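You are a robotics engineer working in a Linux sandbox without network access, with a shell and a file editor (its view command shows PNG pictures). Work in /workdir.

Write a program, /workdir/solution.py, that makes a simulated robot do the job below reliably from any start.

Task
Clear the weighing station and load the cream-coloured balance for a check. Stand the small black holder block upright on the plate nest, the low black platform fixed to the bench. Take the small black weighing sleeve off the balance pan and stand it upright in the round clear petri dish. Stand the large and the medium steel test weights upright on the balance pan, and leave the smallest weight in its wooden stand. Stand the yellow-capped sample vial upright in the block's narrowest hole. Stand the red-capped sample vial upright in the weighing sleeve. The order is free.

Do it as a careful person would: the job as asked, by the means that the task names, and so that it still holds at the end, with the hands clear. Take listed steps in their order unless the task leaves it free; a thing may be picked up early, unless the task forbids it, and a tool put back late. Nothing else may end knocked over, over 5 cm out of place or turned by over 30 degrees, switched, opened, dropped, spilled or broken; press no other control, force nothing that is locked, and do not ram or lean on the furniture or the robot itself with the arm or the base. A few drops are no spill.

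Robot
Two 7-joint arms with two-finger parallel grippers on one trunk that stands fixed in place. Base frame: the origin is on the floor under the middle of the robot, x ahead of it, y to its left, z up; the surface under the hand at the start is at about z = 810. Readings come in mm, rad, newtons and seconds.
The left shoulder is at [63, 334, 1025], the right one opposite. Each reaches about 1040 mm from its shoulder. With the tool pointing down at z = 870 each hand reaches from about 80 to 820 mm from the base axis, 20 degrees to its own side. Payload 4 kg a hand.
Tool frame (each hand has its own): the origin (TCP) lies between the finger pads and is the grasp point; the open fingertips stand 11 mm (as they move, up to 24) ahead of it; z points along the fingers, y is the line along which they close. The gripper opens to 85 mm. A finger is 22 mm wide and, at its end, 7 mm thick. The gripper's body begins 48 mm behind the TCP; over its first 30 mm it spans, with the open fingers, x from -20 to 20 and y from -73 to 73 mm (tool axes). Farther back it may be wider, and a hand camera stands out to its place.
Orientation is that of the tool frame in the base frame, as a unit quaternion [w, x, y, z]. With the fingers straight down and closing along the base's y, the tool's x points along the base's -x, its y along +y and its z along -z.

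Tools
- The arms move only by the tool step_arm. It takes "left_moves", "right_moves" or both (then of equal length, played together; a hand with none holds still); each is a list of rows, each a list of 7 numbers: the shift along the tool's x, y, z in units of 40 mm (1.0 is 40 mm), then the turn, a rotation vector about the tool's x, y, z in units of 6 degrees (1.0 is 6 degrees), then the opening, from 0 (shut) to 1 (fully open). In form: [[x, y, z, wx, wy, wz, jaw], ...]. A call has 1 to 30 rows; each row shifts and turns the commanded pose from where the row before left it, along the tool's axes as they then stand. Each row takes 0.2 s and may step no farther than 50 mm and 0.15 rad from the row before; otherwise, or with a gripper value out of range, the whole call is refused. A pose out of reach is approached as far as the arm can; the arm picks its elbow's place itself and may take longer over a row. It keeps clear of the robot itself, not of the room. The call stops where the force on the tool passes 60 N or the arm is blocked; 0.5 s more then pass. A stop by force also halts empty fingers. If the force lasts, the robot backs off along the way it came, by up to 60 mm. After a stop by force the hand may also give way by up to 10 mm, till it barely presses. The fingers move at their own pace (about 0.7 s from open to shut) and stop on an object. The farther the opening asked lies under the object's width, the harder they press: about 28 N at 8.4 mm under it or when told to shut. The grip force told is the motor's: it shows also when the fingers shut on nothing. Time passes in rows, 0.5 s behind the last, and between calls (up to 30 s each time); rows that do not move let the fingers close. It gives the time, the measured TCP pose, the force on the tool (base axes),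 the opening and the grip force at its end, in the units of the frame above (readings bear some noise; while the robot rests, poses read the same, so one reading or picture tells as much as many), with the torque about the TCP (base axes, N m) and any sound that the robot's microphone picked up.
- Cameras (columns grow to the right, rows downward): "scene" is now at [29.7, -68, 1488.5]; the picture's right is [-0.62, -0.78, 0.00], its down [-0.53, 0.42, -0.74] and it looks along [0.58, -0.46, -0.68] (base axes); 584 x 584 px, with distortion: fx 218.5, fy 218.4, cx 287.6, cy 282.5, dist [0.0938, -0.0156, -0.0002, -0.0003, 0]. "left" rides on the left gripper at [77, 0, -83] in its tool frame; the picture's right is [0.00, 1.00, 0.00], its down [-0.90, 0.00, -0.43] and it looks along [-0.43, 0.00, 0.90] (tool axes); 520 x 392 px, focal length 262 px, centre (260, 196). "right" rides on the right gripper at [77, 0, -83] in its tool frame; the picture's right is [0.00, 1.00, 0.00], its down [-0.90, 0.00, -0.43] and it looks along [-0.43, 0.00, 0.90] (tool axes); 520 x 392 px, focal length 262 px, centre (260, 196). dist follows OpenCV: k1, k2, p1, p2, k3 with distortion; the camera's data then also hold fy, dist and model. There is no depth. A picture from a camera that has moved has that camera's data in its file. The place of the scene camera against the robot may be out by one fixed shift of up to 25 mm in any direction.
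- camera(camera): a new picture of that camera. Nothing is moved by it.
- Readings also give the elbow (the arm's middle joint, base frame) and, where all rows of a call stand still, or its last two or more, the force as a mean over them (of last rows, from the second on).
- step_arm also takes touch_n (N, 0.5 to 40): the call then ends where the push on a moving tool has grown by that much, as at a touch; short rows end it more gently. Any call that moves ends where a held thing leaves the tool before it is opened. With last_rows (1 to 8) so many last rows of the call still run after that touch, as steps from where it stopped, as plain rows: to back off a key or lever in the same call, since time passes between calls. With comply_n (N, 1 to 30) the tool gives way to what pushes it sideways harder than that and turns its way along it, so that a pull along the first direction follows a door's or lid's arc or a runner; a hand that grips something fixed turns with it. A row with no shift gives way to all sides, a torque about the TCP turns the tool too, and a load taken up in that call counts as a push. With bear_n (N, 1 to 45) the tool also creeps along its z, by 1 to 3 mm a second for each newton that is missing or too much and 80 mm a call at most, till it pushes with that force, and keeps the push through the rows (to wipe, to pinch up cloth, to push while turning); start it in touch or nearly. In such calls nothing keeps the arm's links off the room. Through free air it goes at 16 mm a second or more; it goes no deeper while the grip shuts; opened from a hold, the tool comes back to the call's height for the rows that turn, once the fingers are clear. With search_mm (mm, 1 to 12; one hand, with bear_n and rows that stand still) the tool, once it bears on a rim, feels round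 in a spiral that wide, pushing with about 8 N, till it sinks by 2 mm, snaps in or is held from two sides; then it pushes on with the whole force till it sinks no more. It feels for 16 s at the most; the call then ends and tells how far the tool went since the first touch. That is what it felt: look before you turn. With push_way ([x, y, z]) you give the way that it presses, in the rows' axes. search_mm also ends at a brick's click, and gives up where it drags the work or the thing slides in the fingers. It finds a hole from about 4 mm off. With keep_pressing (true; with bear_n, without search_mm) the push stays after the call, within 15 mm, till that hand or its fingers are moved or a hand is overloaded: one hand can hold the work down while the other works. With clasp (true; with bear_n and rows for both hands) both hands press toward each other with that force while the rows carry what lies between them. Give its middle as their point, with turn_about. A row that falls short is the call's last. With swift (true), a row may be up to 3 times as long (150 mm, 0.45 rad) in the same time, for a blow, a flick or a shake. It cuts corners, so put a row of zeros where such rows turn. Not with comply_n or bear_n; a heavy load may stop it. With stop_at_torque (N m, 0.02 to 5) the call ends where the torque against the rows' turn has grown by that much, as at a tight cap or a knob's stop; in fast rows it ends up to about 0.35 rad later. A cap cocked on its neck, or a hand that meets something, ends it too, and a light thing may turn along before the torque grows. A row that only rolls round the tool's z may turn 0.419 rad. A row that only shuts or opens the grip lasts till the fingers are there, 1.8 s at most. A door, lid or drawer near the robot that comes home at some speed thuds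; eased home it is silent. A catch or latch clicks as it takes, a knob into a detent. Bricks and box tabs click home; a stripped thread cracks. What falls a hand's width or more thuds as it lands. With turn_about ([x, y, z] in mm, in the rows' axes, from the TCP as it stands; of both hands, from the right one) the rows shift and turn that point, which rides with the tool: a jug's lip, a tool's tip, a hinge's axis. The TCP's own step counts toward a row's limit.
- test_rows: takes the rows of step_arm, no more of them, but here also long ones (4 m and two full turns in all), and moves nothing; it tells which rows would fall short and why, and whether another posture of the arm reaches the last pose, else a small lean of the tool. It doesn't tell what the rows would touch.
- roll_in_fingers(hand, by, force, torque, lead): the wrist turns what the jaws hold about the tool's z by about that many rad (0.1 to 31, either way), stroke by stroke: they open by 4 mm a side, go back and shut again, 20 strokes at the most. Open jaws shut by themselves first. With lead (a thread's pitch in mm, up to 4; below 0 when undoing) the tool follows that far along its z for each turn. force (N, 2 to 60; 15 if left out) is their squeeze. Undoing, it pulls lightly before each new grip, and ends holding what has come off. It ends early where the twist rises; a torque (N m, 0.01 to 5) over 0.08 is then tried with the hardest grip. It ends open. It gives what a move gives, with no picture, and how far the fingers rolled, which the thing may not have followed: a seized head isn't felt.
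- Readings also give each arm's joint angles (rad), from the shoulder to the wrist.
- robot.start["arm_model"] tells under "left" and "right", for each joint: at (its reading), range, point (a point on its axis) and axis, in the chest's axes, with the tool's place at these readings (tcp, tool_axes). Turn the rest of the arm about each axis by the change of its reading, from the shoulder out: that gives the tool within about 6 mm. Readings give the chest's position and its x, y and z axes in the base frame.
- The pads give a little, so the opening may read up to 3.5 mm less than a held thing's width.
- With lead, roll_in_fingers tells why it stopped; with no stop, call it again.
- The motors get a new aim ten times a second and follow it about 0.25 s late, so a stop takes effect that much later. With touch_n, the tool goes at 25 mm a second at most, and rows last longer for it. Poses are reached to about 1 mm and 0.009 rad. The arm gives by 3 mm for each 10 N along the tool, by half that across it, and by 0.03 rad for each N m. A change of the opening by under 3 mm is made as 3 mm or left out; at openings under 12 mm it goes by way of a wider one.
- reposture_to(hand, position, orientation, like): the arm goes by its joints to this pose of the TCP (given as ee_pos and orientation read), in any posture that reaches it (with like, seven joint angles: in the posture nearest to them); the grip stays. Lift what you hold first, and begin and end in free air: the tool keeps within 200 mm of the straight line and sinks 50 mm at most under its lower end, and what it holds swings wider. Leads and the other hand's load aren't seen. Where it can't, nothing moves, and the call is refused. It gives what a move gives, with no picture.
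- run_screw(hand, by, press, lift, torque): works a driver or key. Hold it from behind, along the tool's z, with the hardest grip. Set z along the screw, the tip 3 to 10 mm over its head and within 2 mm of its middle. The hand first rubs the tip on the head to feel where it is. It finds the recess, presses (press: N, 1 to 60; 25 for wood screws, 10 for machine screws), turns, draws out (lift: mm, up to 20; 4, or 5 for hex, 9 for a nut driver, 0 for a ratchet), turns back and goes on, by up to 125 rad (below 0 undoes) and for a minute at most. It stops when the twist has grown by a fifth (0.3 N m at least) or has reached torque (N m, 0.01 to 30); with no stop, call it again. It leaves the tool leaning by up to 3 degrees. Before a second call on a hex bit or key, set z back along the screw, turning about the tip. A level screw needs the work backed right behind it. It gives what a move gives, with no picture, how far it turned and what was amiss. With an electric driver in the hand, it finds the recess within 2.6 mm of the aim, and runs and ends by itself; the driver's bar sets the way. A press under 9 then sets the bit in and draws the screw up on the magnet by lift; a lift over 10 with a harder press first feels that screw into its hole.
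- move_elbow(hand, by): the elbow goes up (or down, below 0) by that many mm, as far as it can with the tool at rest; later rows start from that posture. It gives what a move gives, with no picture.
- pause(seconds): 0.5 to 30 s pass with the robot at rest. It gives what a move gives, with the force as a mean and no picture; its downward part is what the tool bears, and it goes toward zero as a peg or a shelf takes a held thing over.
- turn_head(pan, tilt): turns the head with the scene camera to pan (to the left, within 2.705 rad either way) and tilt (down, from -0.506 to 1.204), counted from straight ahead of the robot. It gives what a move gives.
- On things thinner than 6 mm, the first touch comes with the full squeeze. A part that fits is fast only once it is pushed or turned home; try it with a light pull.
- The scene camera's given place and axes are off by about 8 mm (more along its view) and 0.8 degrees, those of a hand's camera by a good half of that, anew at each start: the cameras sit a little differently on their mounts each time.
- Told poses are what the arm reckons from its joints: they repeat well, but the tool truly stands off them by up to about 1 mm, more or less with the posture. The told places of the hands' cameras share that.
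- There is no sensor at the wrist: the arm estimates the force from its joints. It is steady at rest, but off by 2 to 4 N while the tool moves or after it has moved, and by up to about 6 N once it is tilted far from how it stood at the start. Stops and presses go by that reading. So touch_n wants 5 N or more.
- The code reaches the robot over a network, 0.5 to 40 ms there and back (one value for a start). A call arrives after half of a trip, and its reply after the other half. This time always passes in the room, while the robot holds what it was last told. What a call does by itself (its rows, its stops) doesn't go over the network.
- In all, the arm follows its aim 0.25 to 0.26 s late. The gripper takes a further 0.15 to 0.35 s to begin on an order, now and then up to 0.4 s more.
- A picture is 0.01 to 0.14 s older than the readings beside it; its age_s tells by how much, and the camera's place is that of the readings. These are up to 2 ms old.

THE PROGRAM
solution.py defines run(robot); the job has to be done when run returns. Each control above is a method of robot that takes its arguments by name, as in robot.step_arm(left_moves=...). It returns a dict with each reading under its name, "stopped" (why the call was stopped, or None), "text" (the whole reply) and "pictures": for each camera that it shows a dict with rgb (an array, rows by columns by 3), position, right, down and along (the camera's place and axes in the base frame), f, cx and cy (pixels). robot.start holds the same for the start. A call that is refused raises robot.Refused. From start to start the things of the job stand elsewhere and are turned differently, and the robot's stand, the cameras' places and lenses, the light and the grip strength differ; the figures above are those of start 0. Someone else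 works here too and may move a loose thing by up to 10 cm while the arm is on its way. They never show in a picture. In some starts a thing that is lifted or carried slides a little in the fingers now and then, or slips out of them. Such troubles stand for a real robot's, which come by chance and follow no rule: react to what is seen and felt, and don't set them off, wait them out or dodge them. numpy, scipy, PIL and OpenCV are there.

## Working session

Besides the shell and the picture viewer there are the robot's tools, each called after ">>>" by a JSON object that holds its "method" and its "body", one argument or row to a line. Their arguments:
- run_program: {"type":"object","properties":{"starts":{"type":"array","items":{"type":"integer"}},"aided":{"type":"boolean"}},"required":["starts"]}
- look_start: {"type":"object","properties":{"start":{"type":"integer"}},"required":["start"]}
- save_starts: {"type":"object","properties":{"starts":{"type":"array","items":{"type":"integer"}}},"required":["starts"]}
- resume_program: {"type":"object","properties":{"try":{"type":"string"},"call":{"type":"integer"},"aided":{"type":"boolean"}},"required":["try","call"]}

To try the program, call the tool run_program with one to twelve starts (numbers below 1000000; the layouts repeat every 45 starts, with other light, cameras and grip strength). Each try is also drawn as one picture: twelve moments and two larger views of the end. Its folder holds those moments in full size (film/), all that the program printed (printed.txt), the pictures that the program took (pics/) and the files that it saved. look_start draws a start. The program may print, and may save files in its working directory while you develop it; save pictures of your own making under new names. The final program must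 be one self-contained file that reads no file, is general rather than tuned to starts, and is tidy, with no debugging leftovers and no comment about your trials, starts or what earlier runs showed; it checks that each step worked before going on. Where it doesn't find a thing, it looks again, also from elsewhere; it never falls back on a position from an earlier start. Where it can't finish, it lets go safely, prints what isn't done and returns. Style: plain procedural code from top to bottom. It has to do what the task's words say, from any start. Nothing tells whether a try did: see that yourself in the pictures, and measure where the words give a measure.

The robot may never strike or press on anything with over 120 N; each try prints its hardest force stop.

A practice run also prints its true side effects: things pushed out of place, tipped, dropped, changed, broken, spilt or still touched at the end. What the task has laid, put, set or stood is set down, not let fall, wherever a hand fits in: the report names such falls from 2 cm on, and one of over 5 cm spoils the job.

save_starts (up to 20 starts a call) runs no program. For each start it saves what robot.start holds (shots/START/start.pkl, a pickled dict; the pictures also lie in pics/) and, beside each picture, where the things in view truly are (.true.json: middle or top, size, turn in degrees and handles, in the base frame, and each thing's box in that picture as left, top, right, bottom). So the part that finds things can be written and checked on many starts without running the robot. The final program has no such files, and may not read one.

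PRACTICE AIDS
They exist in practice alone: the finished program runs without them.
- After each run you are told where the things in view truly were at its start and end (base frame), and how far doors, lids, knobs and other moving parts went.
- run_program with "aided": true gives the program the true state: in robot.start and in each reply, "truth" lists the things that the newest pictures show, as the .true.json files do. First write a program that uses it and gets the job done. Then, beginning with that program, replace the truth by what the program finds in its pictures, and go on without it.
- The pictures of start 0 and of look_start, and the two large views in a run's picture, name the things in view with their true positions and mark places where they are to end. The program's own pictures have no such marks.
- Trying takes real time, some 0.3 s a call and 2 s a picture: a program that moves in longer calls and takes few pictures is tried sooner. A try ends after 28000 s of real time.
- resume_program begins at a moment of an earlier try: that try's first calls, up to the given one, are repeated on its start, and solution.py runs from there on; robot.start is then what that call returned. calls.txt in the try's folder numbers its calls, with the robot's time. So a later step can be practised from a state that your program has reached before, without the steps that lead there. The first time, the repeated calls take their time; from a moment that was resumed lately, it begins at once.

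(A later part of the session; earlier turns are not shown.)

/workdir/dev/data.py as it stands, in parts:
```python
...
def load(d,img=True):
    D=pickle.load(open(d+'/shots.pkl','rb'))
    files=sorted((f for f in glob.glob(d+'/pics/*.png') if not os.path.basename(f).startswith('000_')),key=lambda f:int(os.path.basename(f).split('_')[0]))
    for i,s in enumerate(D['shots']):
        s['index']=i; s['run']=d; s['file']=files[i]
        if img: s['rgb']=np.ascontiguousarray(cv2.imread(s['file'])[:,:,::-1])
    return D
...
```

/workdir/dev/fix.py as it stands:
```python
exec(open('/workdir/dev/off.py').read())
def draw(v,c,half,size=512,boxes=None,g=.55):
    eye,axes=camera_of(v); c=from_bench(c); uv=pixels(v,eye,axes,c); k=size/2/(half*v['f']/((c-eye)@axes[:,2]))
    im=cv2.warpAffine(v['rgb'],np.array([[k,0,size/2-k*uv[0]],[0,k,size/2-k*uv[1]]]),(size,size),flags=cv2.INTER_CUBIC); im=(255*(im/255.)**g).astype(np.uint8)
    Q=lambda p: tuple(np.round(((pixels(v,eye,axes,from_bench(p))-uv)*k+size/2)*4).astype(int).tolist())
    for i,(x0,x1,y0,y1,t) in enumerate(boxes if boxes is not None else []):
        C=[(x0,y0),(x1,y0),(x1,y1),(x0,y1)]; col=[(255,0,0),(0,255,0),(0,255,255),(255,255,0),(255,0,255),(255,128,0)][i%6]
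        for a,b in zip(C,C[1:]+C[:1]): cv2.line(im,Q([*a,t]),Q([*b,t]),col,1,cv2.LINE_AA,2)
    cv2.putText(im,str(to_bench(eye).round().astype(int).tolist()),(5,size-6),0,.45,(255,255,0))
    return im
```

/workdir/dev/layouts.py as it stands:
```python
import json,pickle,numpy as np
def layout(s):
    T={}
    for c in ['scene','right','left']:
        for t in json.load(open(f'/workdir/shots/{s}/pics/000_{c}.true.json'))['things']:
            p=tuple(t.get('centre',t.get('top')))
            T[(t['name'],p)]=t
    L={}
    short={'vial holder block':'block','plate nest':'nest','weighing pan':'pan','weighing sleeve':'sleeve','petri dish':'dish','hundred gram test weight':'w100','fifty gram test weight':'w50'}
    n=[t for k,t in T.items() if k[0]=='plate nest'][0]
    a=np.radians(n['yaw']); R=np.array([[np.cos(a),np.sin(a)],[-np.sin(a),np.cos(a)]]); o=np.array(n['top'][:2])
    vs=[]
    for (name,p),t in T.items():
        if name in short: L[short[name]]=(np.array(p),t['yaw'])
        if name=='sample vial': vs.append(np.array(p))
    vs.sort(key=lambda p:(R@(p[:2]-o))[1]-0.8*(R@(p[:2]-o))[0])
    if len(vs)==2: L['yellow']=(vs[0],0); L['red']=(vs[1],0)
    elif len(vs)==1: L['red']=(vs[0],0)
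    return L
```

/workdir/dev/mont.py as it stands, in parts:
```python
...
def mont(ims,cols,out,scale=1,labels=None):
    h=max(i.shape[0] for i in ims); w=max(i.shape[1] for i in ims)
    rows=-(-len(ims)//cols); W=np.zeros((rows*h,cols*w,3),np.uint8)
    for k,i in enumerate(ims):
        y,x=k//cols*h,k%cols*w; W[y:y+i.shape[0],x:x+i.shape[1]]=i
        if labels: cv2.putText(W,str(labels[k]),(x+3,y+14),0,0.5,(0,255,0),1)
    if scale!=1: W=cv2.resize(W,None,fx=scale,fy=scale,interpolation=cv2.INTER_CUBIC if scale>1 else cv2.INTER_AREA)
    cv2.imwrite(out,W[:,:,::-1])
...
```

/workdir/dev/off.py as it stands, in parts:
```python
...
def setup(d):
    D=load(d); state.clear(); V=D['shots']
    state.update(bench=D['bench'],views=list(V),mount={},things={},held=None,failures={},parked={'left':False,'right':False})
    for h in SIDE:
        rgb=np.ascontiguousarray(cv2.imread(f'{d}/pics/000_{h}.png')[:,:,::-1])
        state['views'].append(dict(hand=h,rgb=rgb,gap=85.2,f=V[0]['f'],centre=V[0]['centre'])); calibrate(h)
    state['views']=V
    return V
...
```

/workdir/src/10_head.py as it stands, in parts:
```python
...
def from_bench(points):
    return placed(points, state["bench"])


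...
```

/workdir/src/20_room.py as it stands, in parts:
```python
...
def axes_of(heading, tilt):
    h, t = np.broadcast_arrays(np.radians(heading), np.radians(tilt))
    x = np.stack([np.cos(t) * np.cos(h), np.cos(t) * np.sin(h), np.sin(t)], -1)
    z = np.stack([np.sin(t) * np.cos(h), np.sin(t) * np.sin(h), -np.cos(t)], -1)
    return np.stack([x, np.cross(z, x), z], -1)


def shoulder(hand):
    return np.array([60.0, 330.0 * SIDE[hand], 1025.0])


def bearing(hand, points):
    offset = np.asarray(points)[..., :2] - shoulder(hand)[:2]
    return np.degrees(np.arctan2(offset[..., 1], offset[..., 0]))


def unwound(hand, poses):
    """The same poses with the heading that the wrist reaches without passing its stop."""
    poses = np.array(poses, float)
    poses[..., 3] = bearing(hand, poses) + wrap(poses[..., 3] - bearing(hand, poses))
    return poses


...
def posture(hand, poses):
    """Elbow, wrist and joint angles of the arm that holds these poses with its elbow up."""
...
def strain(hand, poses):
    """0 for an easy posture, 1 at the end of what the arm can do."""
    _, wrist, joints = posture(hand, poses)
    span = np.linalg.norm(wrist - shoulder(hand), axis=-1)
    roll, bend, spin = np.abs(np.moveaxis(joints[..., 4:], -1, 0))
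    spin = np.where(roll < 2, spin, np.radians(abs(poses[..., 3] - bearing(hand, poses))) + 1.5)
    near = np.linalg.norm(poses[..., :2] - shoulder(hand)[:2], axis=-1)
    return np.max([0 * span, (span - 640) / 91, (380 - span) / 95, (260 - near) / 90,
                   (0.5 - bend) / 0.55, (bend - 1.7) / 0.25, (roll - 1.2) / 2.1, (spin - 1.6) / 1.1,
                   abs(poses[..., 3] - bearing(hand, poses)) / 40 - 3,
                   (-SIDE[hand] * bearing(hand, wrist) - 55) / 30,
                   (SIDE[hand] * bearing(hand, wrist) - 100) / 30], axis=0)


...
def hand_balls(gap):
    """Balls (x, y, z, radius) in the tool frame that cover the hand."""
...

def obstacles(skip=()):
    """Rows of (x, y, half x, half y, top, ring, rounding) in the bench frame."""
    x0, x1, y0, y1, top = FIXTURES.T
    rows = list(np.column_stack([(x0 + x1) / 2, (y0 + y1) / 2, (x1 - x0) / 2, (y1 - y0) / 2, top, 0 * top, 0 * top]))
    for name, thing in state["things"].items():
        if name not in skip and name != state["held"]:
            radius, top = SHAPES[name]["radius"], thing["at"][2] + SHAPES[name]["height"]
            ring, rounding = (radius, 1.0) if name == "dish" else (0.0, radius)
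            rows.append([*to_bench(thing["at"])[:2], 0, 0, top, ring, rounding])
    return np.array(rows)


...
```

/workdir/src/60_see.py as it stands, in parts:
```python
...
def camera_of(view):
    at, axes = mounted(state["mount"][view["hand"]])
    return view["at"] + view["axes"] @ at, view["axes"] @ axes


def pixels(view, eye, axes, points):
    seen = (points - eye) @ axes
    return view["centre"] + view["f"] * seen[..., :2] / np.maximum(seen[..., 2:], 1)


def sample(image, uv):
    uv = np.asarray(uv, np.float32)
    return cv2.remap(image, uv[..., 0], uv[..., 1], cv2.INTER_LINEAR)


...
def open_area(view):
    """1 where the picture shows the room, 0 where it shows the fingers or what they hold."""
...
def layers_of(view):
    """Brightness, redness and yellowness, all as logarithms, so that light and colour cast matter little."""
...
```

View /tmp/m.png

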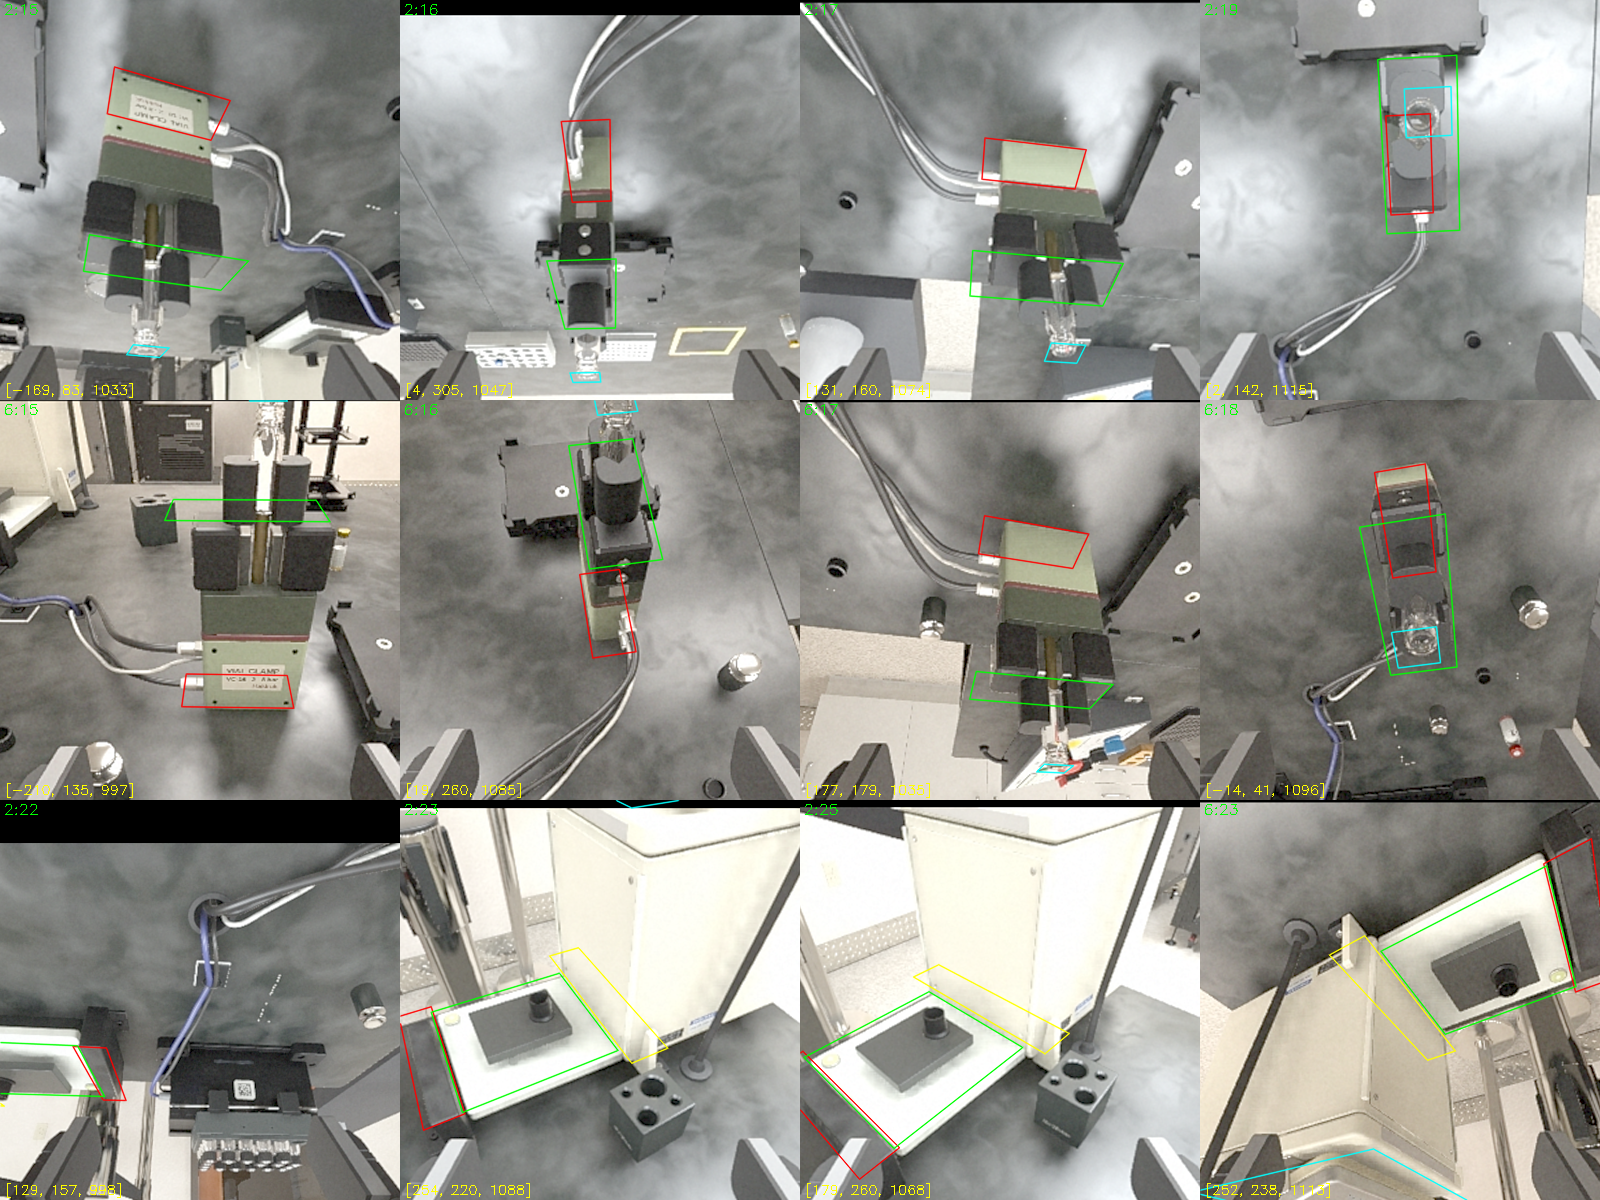

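```bash
cd /workdir; cat > /tmp/b.py <<'E'
exec(open('/workdir/dev/fix.py').read())
X,Y,Z=np.mgrid[80:185:2,280:480:10,810:910:2]; tot=0;cnt=0
for s in (2,6,42):
    V=setup(f'runs/009_start{s}'); P=from_bench(np.stack([X,Y,Z],-1).reshape(-1,Z.shape[2],3).astype(float))
    for v in V[3:]:
        eye,axes=camera_of(v); L=layers_of(v); b=-(L[...,1]+L[...,2]); b=np.clip(b-np.median(b),0,.4)
        uv=pixels(v,eye,axes,P); o=sample(open_area(v),uv)*(((P-eye)@axes[:,2])>50); tot=tot+o*sample(b,uv); cnt=cnt+o
S=(tot/(cnt+1)).reshape(X.shape)
for j in range(X.shape[1]): i,k=np.unravel_index(S[:,j].argmax(),S[:,j].shape); print((int(X[i,j,k]),int(Y[i,j,k]),int(Z[i,j,k])),end=' ')
H=[[(-17,150,857),(-17,185,857),(0,212,850),(45,240,836),(90,270,822),(108,283,815)],[(-17,150,828),(-17,185,828),(0,212,822),(40,238,817),(90,272,817)],[(445,369,815),(501,389,1072)],[(131,467,878),(152,465,878)]]
ims=[];lab=[]
for s,i,c,h in ((2,15,[20,220,840],110),(2,19,[20,220,840],110),(6,17,[20,220,840],110),(6,16,[20,220,840],110),(2,25,[420,380,900],170),(6,23,[420,380,900],170)):
    V=setup(f'runs/009_start{s}'); v=V[i]; eye,axes=camera_of(v); im=draw(v,c,h,400,[[-27,7,81,153,935],[-20,0,96,138,960],[365,392,376,394,865]]); c=from_bench(c); uv=pixels(v,eye,axes,c); k=200/(h*v['f']/((c-eye)@axes[:,2]))
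    for l in H: cv2.polylines(im,[np.round((pixels(v,eye,axes,from_bench(l))-uv)*k+200).astype(np.int32)],False,(255,0,255),1,cv2.LINE_AA)
    ims.append(im)
mont(ims,3,'/tmp/m.png',1)
E
python3 /tmp/b.py
```

```text
(108, 280, 810) (110, 290, 816) (108, 300, 822) (106, 310, 822) (104, 320, 822) (102, 330, 820) (102, 340, 820) (104, 350, 822) (108, 360, 826) (112, 370, 830) (118, 380, 836) (124, 390, 844) (130, 400, 852) (136, 410, 860) (142, 420, 868) (148, 430, 874) (152, 440, 876) (152, 450, 880) (150, 460, 880) (168, 470, 868) 
```

View /tmp/m.png

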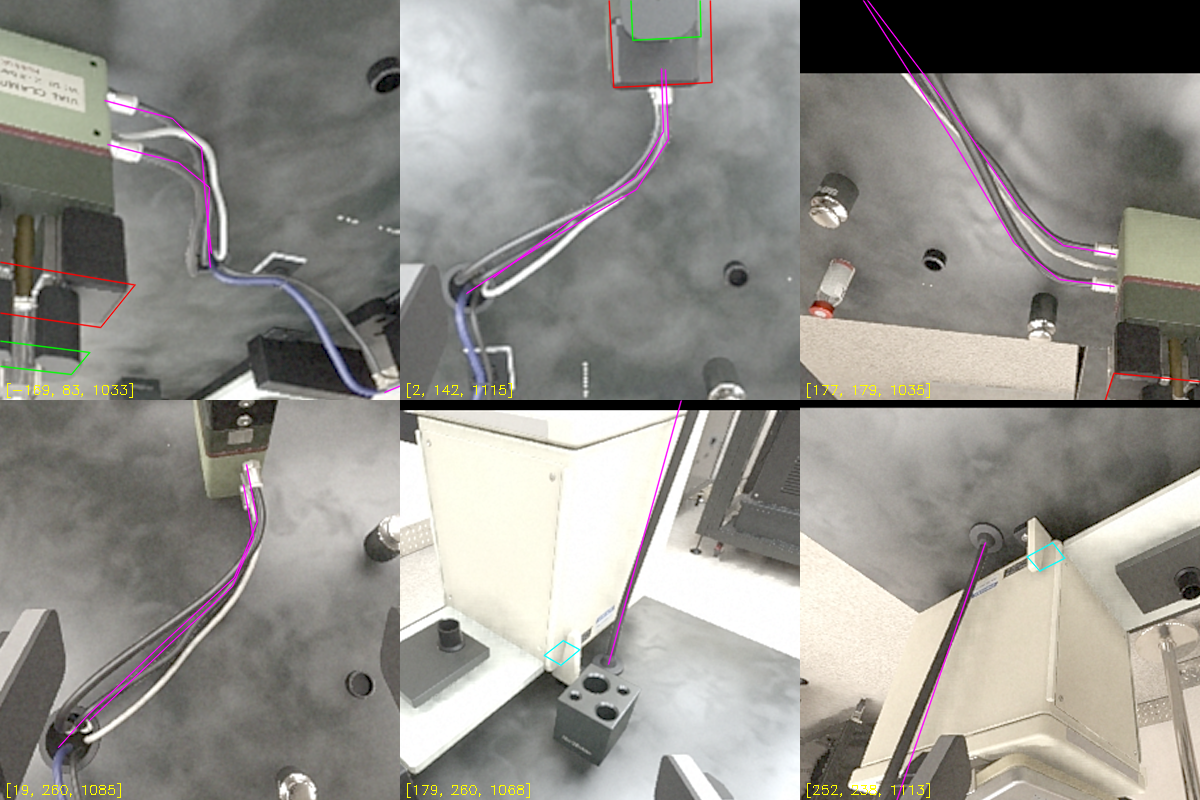

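```bash
cd /workdir; mkdir -p old && cp -r src old/src_ctx2 && mv src/80_job0.py old/ && cat > src/10_head.py <<'E'
"""Clear the weighing station and load the balance.

Lengths are in mm and angles in degrees. A pose is (x, y, z, heading, tilt) of the TCP in the base
frame: the hand camera stands toward `heading`, and the fingers lean by `tilt` toward that side.
The bench frame has its origin under the middle of the plate nest and x along the nest's long side.
A loose thing is known by the point `at` on the surface under its middle, by its `turn` and by
whether it is `lying`; the top of a lying thing points toward `turn`.
"""
import cv2
import numpy as np
from scipy.optimize import least_squares
from scipy.spatial.transform import Rotation

SIDE = {"left": 1, "right": -1}
UPPER_ARM, FOREARM, HAND_LENGTH = 420.8, 314.4, 309.5
OPEN = 85.2
HIGH = 1200.0

BENCH_Z, DISH_Z, NEST_Z, BALANCE_Z, PAN_Z = 810.0, 814.0, 839.0, 856.0, 868.0
PAN = np.array([295.5, 463.0])
NARROW_HOLE = np.array([-12.4, 13.3])

# The station's equipment in the bench frame: x from, x to, y from, y to, bottom, top.
FIXTURES = np.array([
    [-160, 700, -700, 582, 0, BENCH_Z],  # bench
    [-57, -19, 436, 470, 0, 821],  # shaker: four feet, rail, body, rack, vials
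    [111, 149, 436, 470, 0, 821],
    [-57, -19, 525, 562, 0, 821],
    [111, 149, 525, 562, 0, 821],
    [-39, 131, 451, 461, 0, 821],
    [-39, 131, 459, 542, 0, 905],
    [-27, 101, 449, 537, 898, 930],
    [-21, 95, 455, 531, 898, 951],
    [195, 226, 392, 534, 0, 860],  # balance: front bar, base, pan, tower, display, lugs
    [224, 366, 395, 531, 0, BALANCE_Z],
    [255.5, 335.5, 431, 495, 0, PAN_Z],
    [362, 530, 392, 535, 0, 1040],
    [385, 530, 388, 538, 0, 1105],
    [378, 402, 372, 555, 0, 872],
    [-64, 64, -43, 43, 0, NEST_Z],  # nest and its corner tabs
    [-70, -55, -47, -33, 0, 845],
    [-70, -55, 33, 47, 0, 845],
    [55, 70, -47, -33, 0, 845],
    [55, 70, 33, 47, 0, 845],
    [-27, 7, 81, 153, 0, 935],  # clamp, its jaws and vial, and the vial's cap on the bench
    [-20, 0, 96, 138, 0, 960],
    [-18, -2, 109, 125, 0, 986],
    [-69, -54, 270, 285, 0, 820],
    [425, 540, -75, 25, 0, 1090],  # plate hotel
    [225, 700, 660, 810, 0, 970],  # barrier posts and belt
    [-620, -268, -132, 68, 0, 900],  # control box
    [-51, 80, -288, -199, 0, 826],  # well plate and tube rack
    [-213, -85, -278, -188, 0, 862],
], float)

# The clamp's hoses, the shaker's lead and the balance's cord: a radius and points along them.
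CABLES = [
    (10, [(-17, 155, 853), (-17, 185, 853), (0, 212, 846), (45, 240, 833), (90, 270, 820), (108, 283, 813)]),
    (7, [(108, 283, 815), (102, 340, 820), (112, 370, 830), (148, 430, 874), (152, 464, 880), (133, 467, 878)]),
    (10, [(445, 369, 815), (505, 380, 1075)]),
]

# Radius and height of each loose thing, its width in the fingers, and how far over its foot they
# end: as a rule, and where room is short.
SHAPES = {
    "block": dict(radius=33.0, height=53.0, width=51.0, grips=(25.0, 36.0)),
    "red vial": dict(radius=7.5, height=46.0, width=15.0, grips=(26.0, 17.0)),
    "yellow vial": dict(radius=7.5, height=46.0, width=15.0, grips=(31.0, 17.0)),
    "dish": dict(radius=44.0, height=14.0),
    "large weight": dict(radius=11.0, height=39.0, width=22.0, grips=(8.0, 15.0)),
    "medium weight": dict(radius=9.0, height=30.0, width=18.0, grips=(6.0, 12.0)),
    "sleeve": dict(radius=12.5, height=22.0, width=19.5, grips=(7.0, 12.0)),
}
BLOCK_HALF = np.array([23.0, 25.5])

# What each thing is to stand in, how far its floor lies over its foot, and how deep it is.
HOLDERS = {"sleeve": ("dish", 4.0, 0.0), "red vial": ("sleeve", 3.0, 19.0), "yellow vial": ("block", 25.0, 28.0)}

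state = {}


def wrap(angle, period=360.0):
    return (angle + period / 2) % period - period / 2


def unit(vectors):
    return vectors / np.maximum(np.linalg.norm(vectors, axis=-1, keepdims=True), 1e-9)


def apart(first, second):
    """Level distance between points."""
    return np.linalg.norm(np.asarray(first)[..., :2] - np.asarray(second)[..., :2], axis=-1)


def turned(points, angle):
    """Points (x, y, ...) turned about the vertical."""
    points = np.array(points, float)
    c, s = np.cos(np.radians(angle)), np.sin(np.radians(angle))
    points[..., :2] = points[..., :2] @ np.array([[c, s], [-s, c]])
    return points


def from_bench(points):
    points = turned(points, state["bench"][2])
    points[..., :2] += state["bench"][:2]
    return points


def to_bench(points):
    points = np.array(points, float)
    points[..., :2] -= state["bench"][:2]
    return turned(points, -state["bench"][2])


E
python3 - <<'E'
s=open('/workdir/src/20_room.py').read()
s=s[:s.index('def obstacles')]
s=s.replace('''    near = np.linalg.norm(poses[..., :2] - shoulder(hand)[:2], axis=-1)
    return np.max([0 * span, (span - 640) / 91, (380 - span) / 95, (260 - near) / 90,
''','''    return np.max([0 * span, (span - 640) / 92, (380 - span) / 95, (260 - apart(poses, shoulder(hand))) / 90,
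                   (0.3 - joints[..., 1]) / 0.25,
''').replace("return np.array([60.0, 330.0 * SIDE[hand], 1025.0])","return np.array([60.0, 330.0 * SIDE[hand], 1025.0])")
s+='''def corners_of(name, thing):
    """Points around both ends of a loose thing."""
    radius, height = SHAPES[name]["radius"], SHAPES[name]["height"]
    points = np.array([turned([radius, 0, z], angle) for z in (0, height) for angle in range(0, 360, 45)])
    if name == "block":
        points[:, :2] = np.clip(1.1 * points[:, :2], -BLOCK_HALF, BLOCK_HALF)
    if thing["lying"]:
        points = points[:, ::-1] + [-height / 2, 0, radius]
    return thing["at"] + turned(points, thing["turn"])


def fixed_solids():
    """Rows of (x, y, half x, half y, bottom, top, ring, rounding) in the bench frame."""
    rows = [[(x0 + x1) / 2, (y0 + y1) / 2, (x1 - x0) / 2, (y1 - y0) / 2, bottom, top, 0, 0]
            for x0, x1, y0, y1, bottom, top in FIXTURES]
    for radius, points in CABLES:
        for start, end in zip(points, points[1:]):
            for x, y, z in np.linspace(start, end, 2 + int(apart(start, end) / 11))[1:]:
                rows.append([x, y, 0, 0, z - 45, z + radius, 0, radius])
    return np.array(rows)


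FIXED_SOLIDS = fixed_solids()


def loose_solids(skip=None):
    rows = []
    for name, thing in state["things"].items():
        if name != skip:
            radius, height = SHAPES[name]["radius"], SHAPES[name]["height"]
            if thing["lying"]:
                radius, height = np.hypot(radius, height / 2), 2 * radius
            ring, rounding = (radius - 1, 1.0) if name == "dish" else (0.0, radius)
            rows.append([*to_bench(thing["at"])[:2], 0, 0, 0, thing["at"][2] + height, ring, rounding])
    return np.reshape(rows, (-1, 8))


def distance_to(solids, points, far=100.0):
    """How far the points are from the nearest solid, up to `far`."""
    points = to_bench(points).astype(np.float32)
    least = np.full(points.shape[:-1], far, np.float32)
    x, y, z = (points[..., i].copy() for i in range(3))
    low, high = points.reshape(-1, 3).min(0) - far, points.reshape(-1, 3).max(0) + far
    half = solids[:, 2:4] + solids[:, 6:].sum(1, keepdims=True)
    near = (solids[:, :2] + half > low[:2]).all(1) & (solids[:, :2] - half < high[:2]).all(1) & (solids[:, 5] > low[2])
    for cx, cy, hx, hy, bottom, top, ring, rounding in solids[near].tolist():
        aside = np.sqrt(np.maximum(abs(x - cx) - hx, 0) ** 2 + np.maximum(abs(y - cy) - hy, 0) ** 2)
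        aside = np.maximum(abs(aside - ring) - rounding, 0)
        least = np.minimum(least, np.sqrt(aside ** 2 + np.maximum(np.maximum(z - top, bottom - z), 0) ** 2))
    return least


def clearance(hand, poses, gap, skip=None, load=None):
    """Least free distance around the hand, the arm and the `load`, a set of points in the tool frame."""
    solids, balls = np.vstack([FIXED_SOLIDS, loose_solids(skip)]), hand_balls(gap)
    if load is not None:
        balls = np.vstack([balls, np.column_stack([load, np.zeros(len(load))])])
    centres = poses[:, None, :3] + balls[:, :3] @ axes_of(poses[:, 3], poses[:, 4]).swapaxes(1, 2)
    column = np.where(centres[..., 2] < 1150, apart(centres, shoulder(hand)) - 70, np.inf)
    least = (np.minimum(distance_to(solids, centres), column) - balls[:, 3]).min(1)
    elbow, wrist, _ = posture(hand, poses)
    forearm = elbow[:, None] + np.linspace(0, 0.85, 6)[:, None] * (wrist - elbow)[:, None]
    return np.minimum(least, distance_to(solids, forearm).min(1) - 65)


def surface_under(points):
    """The points moved onto the surface below them; their z is nan where no loose thing can rest."""
    points = np.column_stack([points[:, :2], np.full(len(points), BENCH_Z)])
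    x, y = to_bench(points).T[:2]
    for x0, x1, y0, y1, bottom, top in FIXTURES:
        points[(x > x0 + 2) & (x < x1 - 2) & (y > y0 + 2) & (y < y1 - 2) & (points[:, 2] < top) & (bottom == 0), 2] = top
    points[~np.isin(points[:, 2], [BENCH_Z, NEST_Z, BALANCE_Z, PAN_Z]), 2] = np.nan
    if "dish" in state["things"]:
        points[apart(points, state["things"]["dish"]["at"]) < 38, 2] = DISH_Z
    return points


def shifted(pose, up=0.0, back=0.0):
    pose = np.array(pose, float)
    pose[..., 2] += up
    pose[..., 0] -= back * np.cos(np.radians(pose[..., 3]))
    pose[..., 1] -= back * np.sin(np.radians(pose[..., 3]))
    return pose


'''
open('/workdir/src/20_room.py','w').write(s)
E
cat > src/30_plan.py <<'E'
# ---------------------------------------------------------------- choosing grips and paths

TILTS = (-30, -22, -10, 0, 10, 22, 30, 38, 46, 54, 62, 70, 78)
HEADINGS = np.arange(0, 360, 10.0)
FINGER_LENGTH, FINGER_HALF = 24.0, 11.0


def ready_gap(name):
    return SHAPES[name]["width"] + 13


def poses_holding(hand, point, headings, tilt, hold):
    """Poses that bring `hold`, a point in the tool frame, to the given point."""
    headings = np.asarray(headings, float)
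    at = point - axes_of(headings, tilt) @ hold
    return unwound(hand, np.concatenate([at, np.stack([headings, np.full_like(headings, tilt)], -1)], -1))


def standing_grips(name, thing, unusual):
    """Ways to hold a standing thing; the unusual ones are off its middle or at another height."""
    usual, other = SHAPES[name]["grips"]
    headings = thing["turn"] + np.arange(0, 360, 90.0) if name == "block" else HEADINGS
    variants = [(0, usual)]
    if unusual:
        variants += [(0, other)] + [(aside, height) for aside in (-1, 1) for height in (usual, other)]
    grips = []
    for tilt in TILTS:
        s, c = np.sin(np.radians(tilt)), np.cos(np.radians(tilt))
        for aside, height in variants:
            reach = (FINGER_LENGTH / 2 * s + aside * (12 if name == "block" else 8 if aside * tilt < 0 else 4))
            hold = axes_of(0, tilt).T @ [reach, 0, -height - FINGER_LENGTH * c - FINGER_HALF * abs(s)]
            cost = ((tilt - 34) / 35) ** 2 if "vial" in name else ((tilt - 25) / 45) ** 2
            grips.append(dict(headings=headings, tilt=tilt, hold=hold, place_tilt=tilt, place_hold=hold, lying=False,
                              cost=min(cost, 2) + 0.8 * abs(aside) + 0.5 * (height != usual),
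                              final="vial" not in name or (aside, height) == (0, usual)))
    return grips


def lying_grips(name, thing):
    """Ways to hold a lying thing: from its top's side to stand it up, else to lay it where there is room."""
    radius, height = SHAPES[name]["radius"], SHAPES[name]["height"]
    grips = []
    for way in (1, -1):
        for lean in (-46, -30, -15, 0, 14, 22, 30, 38, 46, 54, 62, 70):
            tilt, upright = -way * lean, lean >= 22
            axes = axes_of(0, tilt)
            along = FINGER_HALF * axes[0, 0] - 0.28 * height if upright else 0
            tool = np.array([way * along, 0, 2.5 + FINGER_HALF * abs(axes[2, 0])]) - FINGER_LENGTH * axes[:, 2]
            hold, foot = -axes.T @ tool, axes.T @ ([-way * height / 2, 0, radius] - tool)
            grips.append(dict(headings=np.array([thing["turn"] + 90 - 90 * way]), tilt=tilt, hold=hold,
                              place_tilt=tilt + 90 * way * upright, place_hold=foot if upright else hold,
                              lying=not upright, cost=0 if upright else 5, final=False))
    return grips


def best_poses(hand, name, groups):
    """From each group of poses around the thing, the one with most ease and room, and its cost."""
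    poses = np.vstack(groups)
    hard = np.maximum(strain(hand, poses), strain(hand, shifted(poses, up=30)))
    costs, within = np.full(len(poses), np.inf), np.flatnonzero(hard < 1)
    for up in (0, 6, 35):
        if len(within):
            room = clearance(hand, shifted(poses[within], up), ready_gap(name), name)
            cramped = {0: 0, 6: np.clip(1 - room / 8, 0, 1) + np.clip(1 - room / 16, 0, 1) ** 2, 35: np.clip(1 - room / 8, 0, 1)}
            costs[within] = (costs[within] if up else 2.5 * hard[within] ** 3) + 4 * cramped[up]
            costs[within[room < 1.5]] = np.inf
            within = within[room >= 1.5]
    costs += 0.1 * ((poses[:, 3] - bearing(hand, poses)) / 60) ** 2
    for failed in state["failed"]:
        if failed["hand"] == hand:
            costs += 2 * ((apart(poses, failed["pose"]) < 40) & (abs(poses[:, 3:] - failed["pose"][3:]).max(1) < 15))
    best, first = [], 0
    for group in groups:
        i = first + costs[first:first + len(group)].argmin()
        best.append((poses[i], costs[i]))
        first += len(group)
    return best


def picks(name, thing, unusual=False):
    """The grips that can be had on a thing, the cheapest first."""
    grips = lying_grips(name, thing) if thing["lying"] else standing_grips(name, thing, unusual)
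    found = []
    for hand in SIDE:
        groups = [poses_holding(hand, thing["at"], grip["headings"], grip["tilt"], grip["hold"]) for grip in grips]
        for grip, (pose, cost) in zip(grips, best_poses(hand, name, groups)):
            if np.isfinite(cost):
                found.append(dict(grip, hand=hand, pick=pose, cost=grip["cost"] + cost))
    return sorted(found, key=lambda grip: grip["cost"])


def best_place(name, grips, targets):
    """The cheapest plan that sets the thing down on one of the targets with one of the grips."""
    best = dict(cost=np.inf)
    for hand in SIDE:
        own = [grip for grip in grips if grip["hand"] == hand]
        for target in targets if own else []:
            groups = [poses_holding(hand, target, HEADINGS, grip["place_tilt"], grip["place_hold"]) for grip in own]
            for grip, (pose, cost) in zip(own, best_poses(hand, name, groups)):
                if grip["cost"] + cost < best["cost"]:
                    best = dict(grip, cost=grip["cost"] + cost, place=pose, target=target)
    return best


def targets(name):
    """Free places where the thing is to end."""
    things = state["things"]
    if name in HOLDERS:
        holder, floor, _ = HOLDERS[name]
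        offset = turned(np.r_[NARROW_HOLE * (holder == "block"), floor], things[holder]["turn"])
        if name != "sleeve":
            return [things[holder]["at"] + offset]
        spots = things[holder]["at"] + offset + [[0, 0, 0]]
    elif name == "block":
        spots = from_bench([[0, 0, NEST_Z]])
    else:
        crowded = any(thing["at"][2] == PAN_Z for other, thing in things.items() if other != name)
        spots = from_bench([[*(PAN + (x, y)), PAN_Z] for x in ((-19, 19) if crowded else (17,)) for y in (-10, 10)])
    return list(spots[distance_to(loose_solids(name), spots) > SHAPES[name]["radius"] + 4])


def free_spots(name, near):
    """Places on the bench where the thing can stand well clear of everything, the nearest first."""
    x, y = np.meshgrid(np.arange(-100, 400, 50.0), np.arange(-130, 550, 50.0))
    spots = surface_under(from_bench(np.column_stack([x.ravel(), y.ravel()])))
    spots = spots[(spots[:, 2] == BENCH_Z) & (apart(spots, near) > 30)]
    spots = spots[distance_to(np.vstack([FIXED_SOLIDS[1:], loose_solids(name)]), spots) > SHAPES[name]["radius"] + 45]
    return spots[apart(spots, near).argsort()]


def plan_carry(name):
    """The best way to bring a thing to its place: in one go, or first to a spot on the bench."""
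    thing, goals = state["things"][name], targets(name)
    for unusual in (False, True):
        grips = picks(name, thing, unusual)
        best = best_place(name, [grip for grip in grips if grip["final"]], goals)
        if best["cost"] < 3.5:
            return best
    few = [grip for hand in SIDE for grip in [grip for grip in grips if grip["hand"] == hand][:8]]
    for spot in free_spots(name, thing["at"]) if few and goals else []:
        detour = 2.5 + apart(spot, thing["at"]) / 300
        if grips[0]["cost"] + detour > best["cost"]:
            break
        first = best_place(name, few, [spot])
        if first["cost"] + detour < best["cost"]:
            turn = thing["turn"] + first["place"][3] - first["pick"][3]
            second = best_place(name, picks(name, dict(at=spot, turn=turn, lying=False)), goals)
            if first["cost"] + detour + second["cost"] < best["cost"]:
                best = dict(first, cost=first["cost"] + detour + second["cost"], final=False)
    return best


def between(start, end, step, turn):
    change = np.abs(end - start)
    count = int(np.ceil(max(np.linalg.norm(change[:3]) / step, (change[3] + change[4]) / turn, 1)))
    return np.linspace(start, end, count + 1)[1:]


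def route(hand, start, goal, gap, load=None):
    """Corner poses of a low, free path that rises, crosses over the loose things and comes down."""
    ends = np.array([start, goal])
    hang = FINGER_LENGTH if load is None else -(axes_of(ends[:, 3], ends[:, 4]) @ load.T)[:, 2].min()
    floor = BENCH_Z + SHAPES["block"]["height"] + 14 + hang
    rng, options = np.random.default_rng(0), []
    for height in np.arange(floor, HIGH + 30, 20):
        options.append([np.r_[end[:2], max(end[2], height), end[3:]] for end in ends])
    for i in range(600):
        first, last = (np.r_[end[:2], max(end[2], rng.uniform(floor - 25, floor + 120)), end[3:]] for end in ends)
        via = first + (last - first) * rng.uniform(0.1, 0.9) + rng.normal(0, [130, 130, 0, 25, 12 * (load is None)])
        via[2] = rng.uniform(floor, HIGH + 20)
        options.append([shifted(first, back=i % 2 * rng.uniform(-30, 50)), via, shifted(last, back=i % 2 * rng.uniform(-30, 50))])

    def length(corners):
        steps = np.diff([start, *corners, goal], axis=0) * [1, 1, 1 if load is None else 3, 1, 1]
        return np.linalg.norm(steps, axis=1).sum() + 80 * len(corners)

    at_ends, options = clearance(hand, ends, gap, load=load), sorted(options, key=length)
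    for limit, margin in ((0.8, 22), (0.97, 14), (1.05, 8)):
        for corners in options:
            path = np.array([start, *corners, goal])
            poses = np.vstack([between(a, b, 15, 6) for a, b in zip(path, path[1:])])
            away = apart(poses[:, None], ends) + abs(poses[:, None, 3:] - ends[:, 3:]).sum(-1)
            if (strain(hand, poses) > np.maximum(limit, (strain(hand, ends) + 0.08 - away / 1500).max(1))).any():
                continue
            needed = np.minimum(margin, (np.minimum(0.8 * at_ends, 8) - 0.3 + 0.12 * away).min(1))
            if (clearance(hand, poses, gap, load=load) >= needed).all():
                return [pose for pose, before in zip(path[1:], path) if np.abs(pose - before).max() > 0.01]
    return None


E
cat > dev/offplan.py <<'E'
import sys,time; sys.path.insert(0,'/workdir/dev')
from layouts import layout
exec(''.join(open('/workdir/src/'+f).read() for f in ['10_head.py','20_room.py','30_plan.py']))
np.set_printoptions(suppress=True,precision=1,linewidth=200)
NM={'block':'block','sleeve':'sleeve','w100':'large weight','w50':'medium weight','yellow':'yellow vial','red':'red vial','dish':'dish'}
def setup(s):
    L=layout(s); state.update(bench=np.r_[L['nest'][0][:2],L['nest'][1]],things={},failed=[])
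    for k,n in NM.items():
        if k in L: state['things'][n]=dict(at=np.r_[L[k][0][:2],PAN_Z if k=='sleeve' else BENCH_Z],turn=L[k][1],lying=False)
    if 'dish' not in L: state['things']['dish']=dict(at=from_bench([250,50,810]),turn=0,lying=False)
    if 'sleeve' not in L: state['things']['sleeve']=dict(at=from_bench([*PAN,PAN_Z]),turn=0,lying=False)
if __name__=='__main__':
  for s in eval(sys.argv[1]):
    setup(s); T=state['things']; todo=[n for n in NM.values() if n in T and n!='dish']; out=[]; t0=time.time()
    while todo and len(out)<10:
        ready=[n for n in todo if not({'yellow vial':'block','block':'-','sleeve':'-'}.get(n,'sleeve') in todo)]
        for n in ready:
            p=plan_carry(n)
            if p['cost']<2: break
        else:
            n,p=min([(n,plan_carry(n)) for n in ready],key=lambda a:a[1]['cost'])
        if not np.isfinite(p['cost']): out.append('FAIL '+','.join(ready)); break
        th=T.pop(n); load=(corners_of(n,th)-p['pick'][:3])@axes_of(*p['pick'][3:])
        r=route(p['hand'],shifted(p['pick'],15),shifted(p['place'],50),SHAPES[n]['width'],load)
        if p['cost']>2.5 or r is None: out.append(f"{n[:3]}:{p['hand'][0]}{p['pick'][4]:.0f}/{p['cost']:.1f}"+('' if p['final'] else 'R')+(' NOROUTE' if r is None else ''))
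        T[n]=dict(at=p['target'],turn=th['turn']+p['place'][3]-p['pick'][3],lying=False)
        if p['final']: todo.remove(n)
    if out: print(s,int(state['bench'][2]),' '.join(out),'%.0fs'%(time.time()-t0),flush=True)
E
time python3 dev/offplan.py "range(45)"
```

```text
2 0 FAIL red vial 1s
3 45 blo:l38/3.7R 3s
5 45 blo:l38/3.2R 2s
7 45 blo:l38/3.6R 2s
10 45 blo:r10/3.6 2s
14 0 blo:r-22/3.6 2s
15 45 blo:l46/3.7R 4s
16 90 red:l30/3.1 1s
17 0 red:r22/2.7 1s
18 0 red:r22/2.5 0s
21 45 blo:l38/3.3R yel:r62/2.7 4s
26 0 red:r22/2.6 1s
27 45 blo:l22/3.1R yel:l62/4.6R 5s
29 45 med:r-22/5.8 1s
39 45 red:r54/2.8 blo:r10/5.7 FAIL yellow vial 1s
41 45 blo:l10/3.5R 2s
42 45 yel:l70/7.8R FAIL red vial 3s
real	0m52.854s
user	0m52.700s
sys	0m0.152s
```

```bash
cd /workdir; cat > /tmp/b.py <<'E'
import sys; sys.argv=['']; 
exec(open('/workdir/dev/offplan.py').read().split("if __name__")[0])
for s,n in ((2,'red vial'),(42,'red vial'),(29,'medium weight'),(39,'block'),(39,'yellow vial')):
    setup(s); T=state['things']; 
    if s==42: T.pop('block');T.pop('sleeve')
    rows=[]
    for hand in SIDE:
        for g in standing_grips(n,T[n],True):
            P=poses_holding(hand,T[n]['at'],g['headings'],g['tilt'],g['hold']); st=strain(hand,P); cl=np.min([clearance(hand,shifted(P,u),ready_gap(n),n) for u in (0,35)],0)
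            for p,a,c in zip(P,st,cl): rows.append((min(c,6)-10*max(a-.9,0),hand,p,a,c,g))
    rows.sort(key=lambda r:-r[0]); print(s,n)
    for r in rows[:4]:
        p=r[2]; b=hand_balls(ready_gap(n)); C=p[:3]+b[:,:3]@axes_of(*p[3:]).T; d=distance_to(FIXED_SOLIDS,C)-b[:,3]
        print('  ',r[1],'h',wrap(p[3]-state['bench'][2]),'t',p[4],'strain %.2f clear %.1f'%r[3:5],r[5]['hold'],'ball',b[d.argmin()],to_bench(C[d.argmin()]))
E
python3 /tmp/b.py
```

```text
2 red vial
   left h 90.0 t -22.0 strain 0.48 clear 0.4 [11.7  0.  51.7] ball [-7.5 17.3 20.4  3.5] [ 48.3 545.9 846.3]
   left h 90.0 t -22.0 strain 0.48 clear 0.4 [ 8.4  0.  43.4] ball [-7.5 17.3 20.4  3.5] [ 48.3 545.9 837.3]
   left h -89.99999999999999 t 22.0 strain 0.00 clear 0.4 [-11.7   0.   51.7] ball [ 7.5 17.3 20.4  3.5] [ 13.7 545.9 846.3]
   right h 90.0 t -22.0 strain 0.00 clear 0.4 [11.7  0.  51.7] ball [-7.5 17.3 20.4  3.5] [ 48.3 545.9 846.3]
42 red vial
   left h 14.999999999999972 t -30.0 strain 0.00 clear -3.5 [17.5  0.  50.3] ball [ -7.5 -17.3  20.4   3.5] [130.5 508.5 848.4]
   left h 25.00000000000003 t -30.0 strain 0.00 clear -3.5 [17.5  0.  50.3] ball [ -7.5 -17.3  20.4   3.5] [128.1 506.4 848.4]
   left h 14.999999999999972 t -30.0 strain 0.00 clear -3.5 [13.   0.  42.5] ball [ -7.5 -17.3  20.4   3.5] [130.5 508.5 839.4]
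   left h 25.00000000000003 t -30.0 strain 0.00 clear -3.5 [13.   0.  42.5] ball [ -7.5 -17.3  20.4   3.5] [128.1 506.4 839.4]
29 medium weight
   right h -85.00000000000001 t -22.0 strain 0.00 clear 3.8 [ 6.5  0.  38.8] ball [ 7.5 18.8 20.1  3.5] [-26.5 431.7 826.9]
   right h -84.99999999999997 t -30.0 strain 0.00 clear 3.2 [10.5  0.  38.2] ball [ 7.5 18.8 20.1  3.5] [-26.7 433.2 827.1]
   right h -74.99999999999997 t -30.0 strain 0.00 clear 3.1 [10.5  0.  38.2] ball [ -7.5 -18.8  20.1   3.5] [  8.  452.4 834.6]
   right h -104.99999999999997 t -30.0 strain 0.00 clear 2.6 [10.5  0.  38.2] ball [ 7.5 18.8 20.1  3.5] [-28.3 439.9 827.1]
39 block
   right h -9.0 t 10.0 strain 0.78 clear 5.4 [-20.5   0.   58.9] ball [ -36.  -10. -103.   22.] [ 25.1  87.4 966.7]
   left h -99.0 t 70.0 strain 0.51 clear 3.2 [-43.3   0.   40.5] ball [  0.   57.5 -32.9   8. ] [ 18.2 133.3 875.8]
   right h -99.0 t 70.0 strain 0.50 clear 3.2 [-33.    0.   36.8] ball [  0.   57.5 -32.9   8. ] [ 18.2 133.3 864.8]
   right h -99.0 t 70.0 strain 0.49 clear 3.2 [-43.3   0.   40.5] ball [  0.   57.5 -32.9   8. ] [ 18.2 133.3 875.8]
39 yellow vial
   right h -25.0 t 78.0 strain 1.13 clear 11.0 [-42.5   0.   25.1] ball [ -36.   10. -103.   22.] [ 146.5 -132.   843. ]
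   right h -25.0 t 78.0 strain 1.17 clear 11.0 [-43.3   0.   21.2] ball [ -36.   10. -103.   22.] [ 150.1 -133.7  843. ]
   right h -25.0 t 70.0 strain 1.20 clear 24.7 [-41.3   0.   31.3] ball [ -36.   10. -103.   22.] [ 146.1 -131.9  860.9]
   right h -25.0 t 70.0 strain 1.22 clear 14.9 [-28.2   0.   26.5] ball [ -36.   10. -103.   22.] [ 146.1 -131.9  846.9]
```

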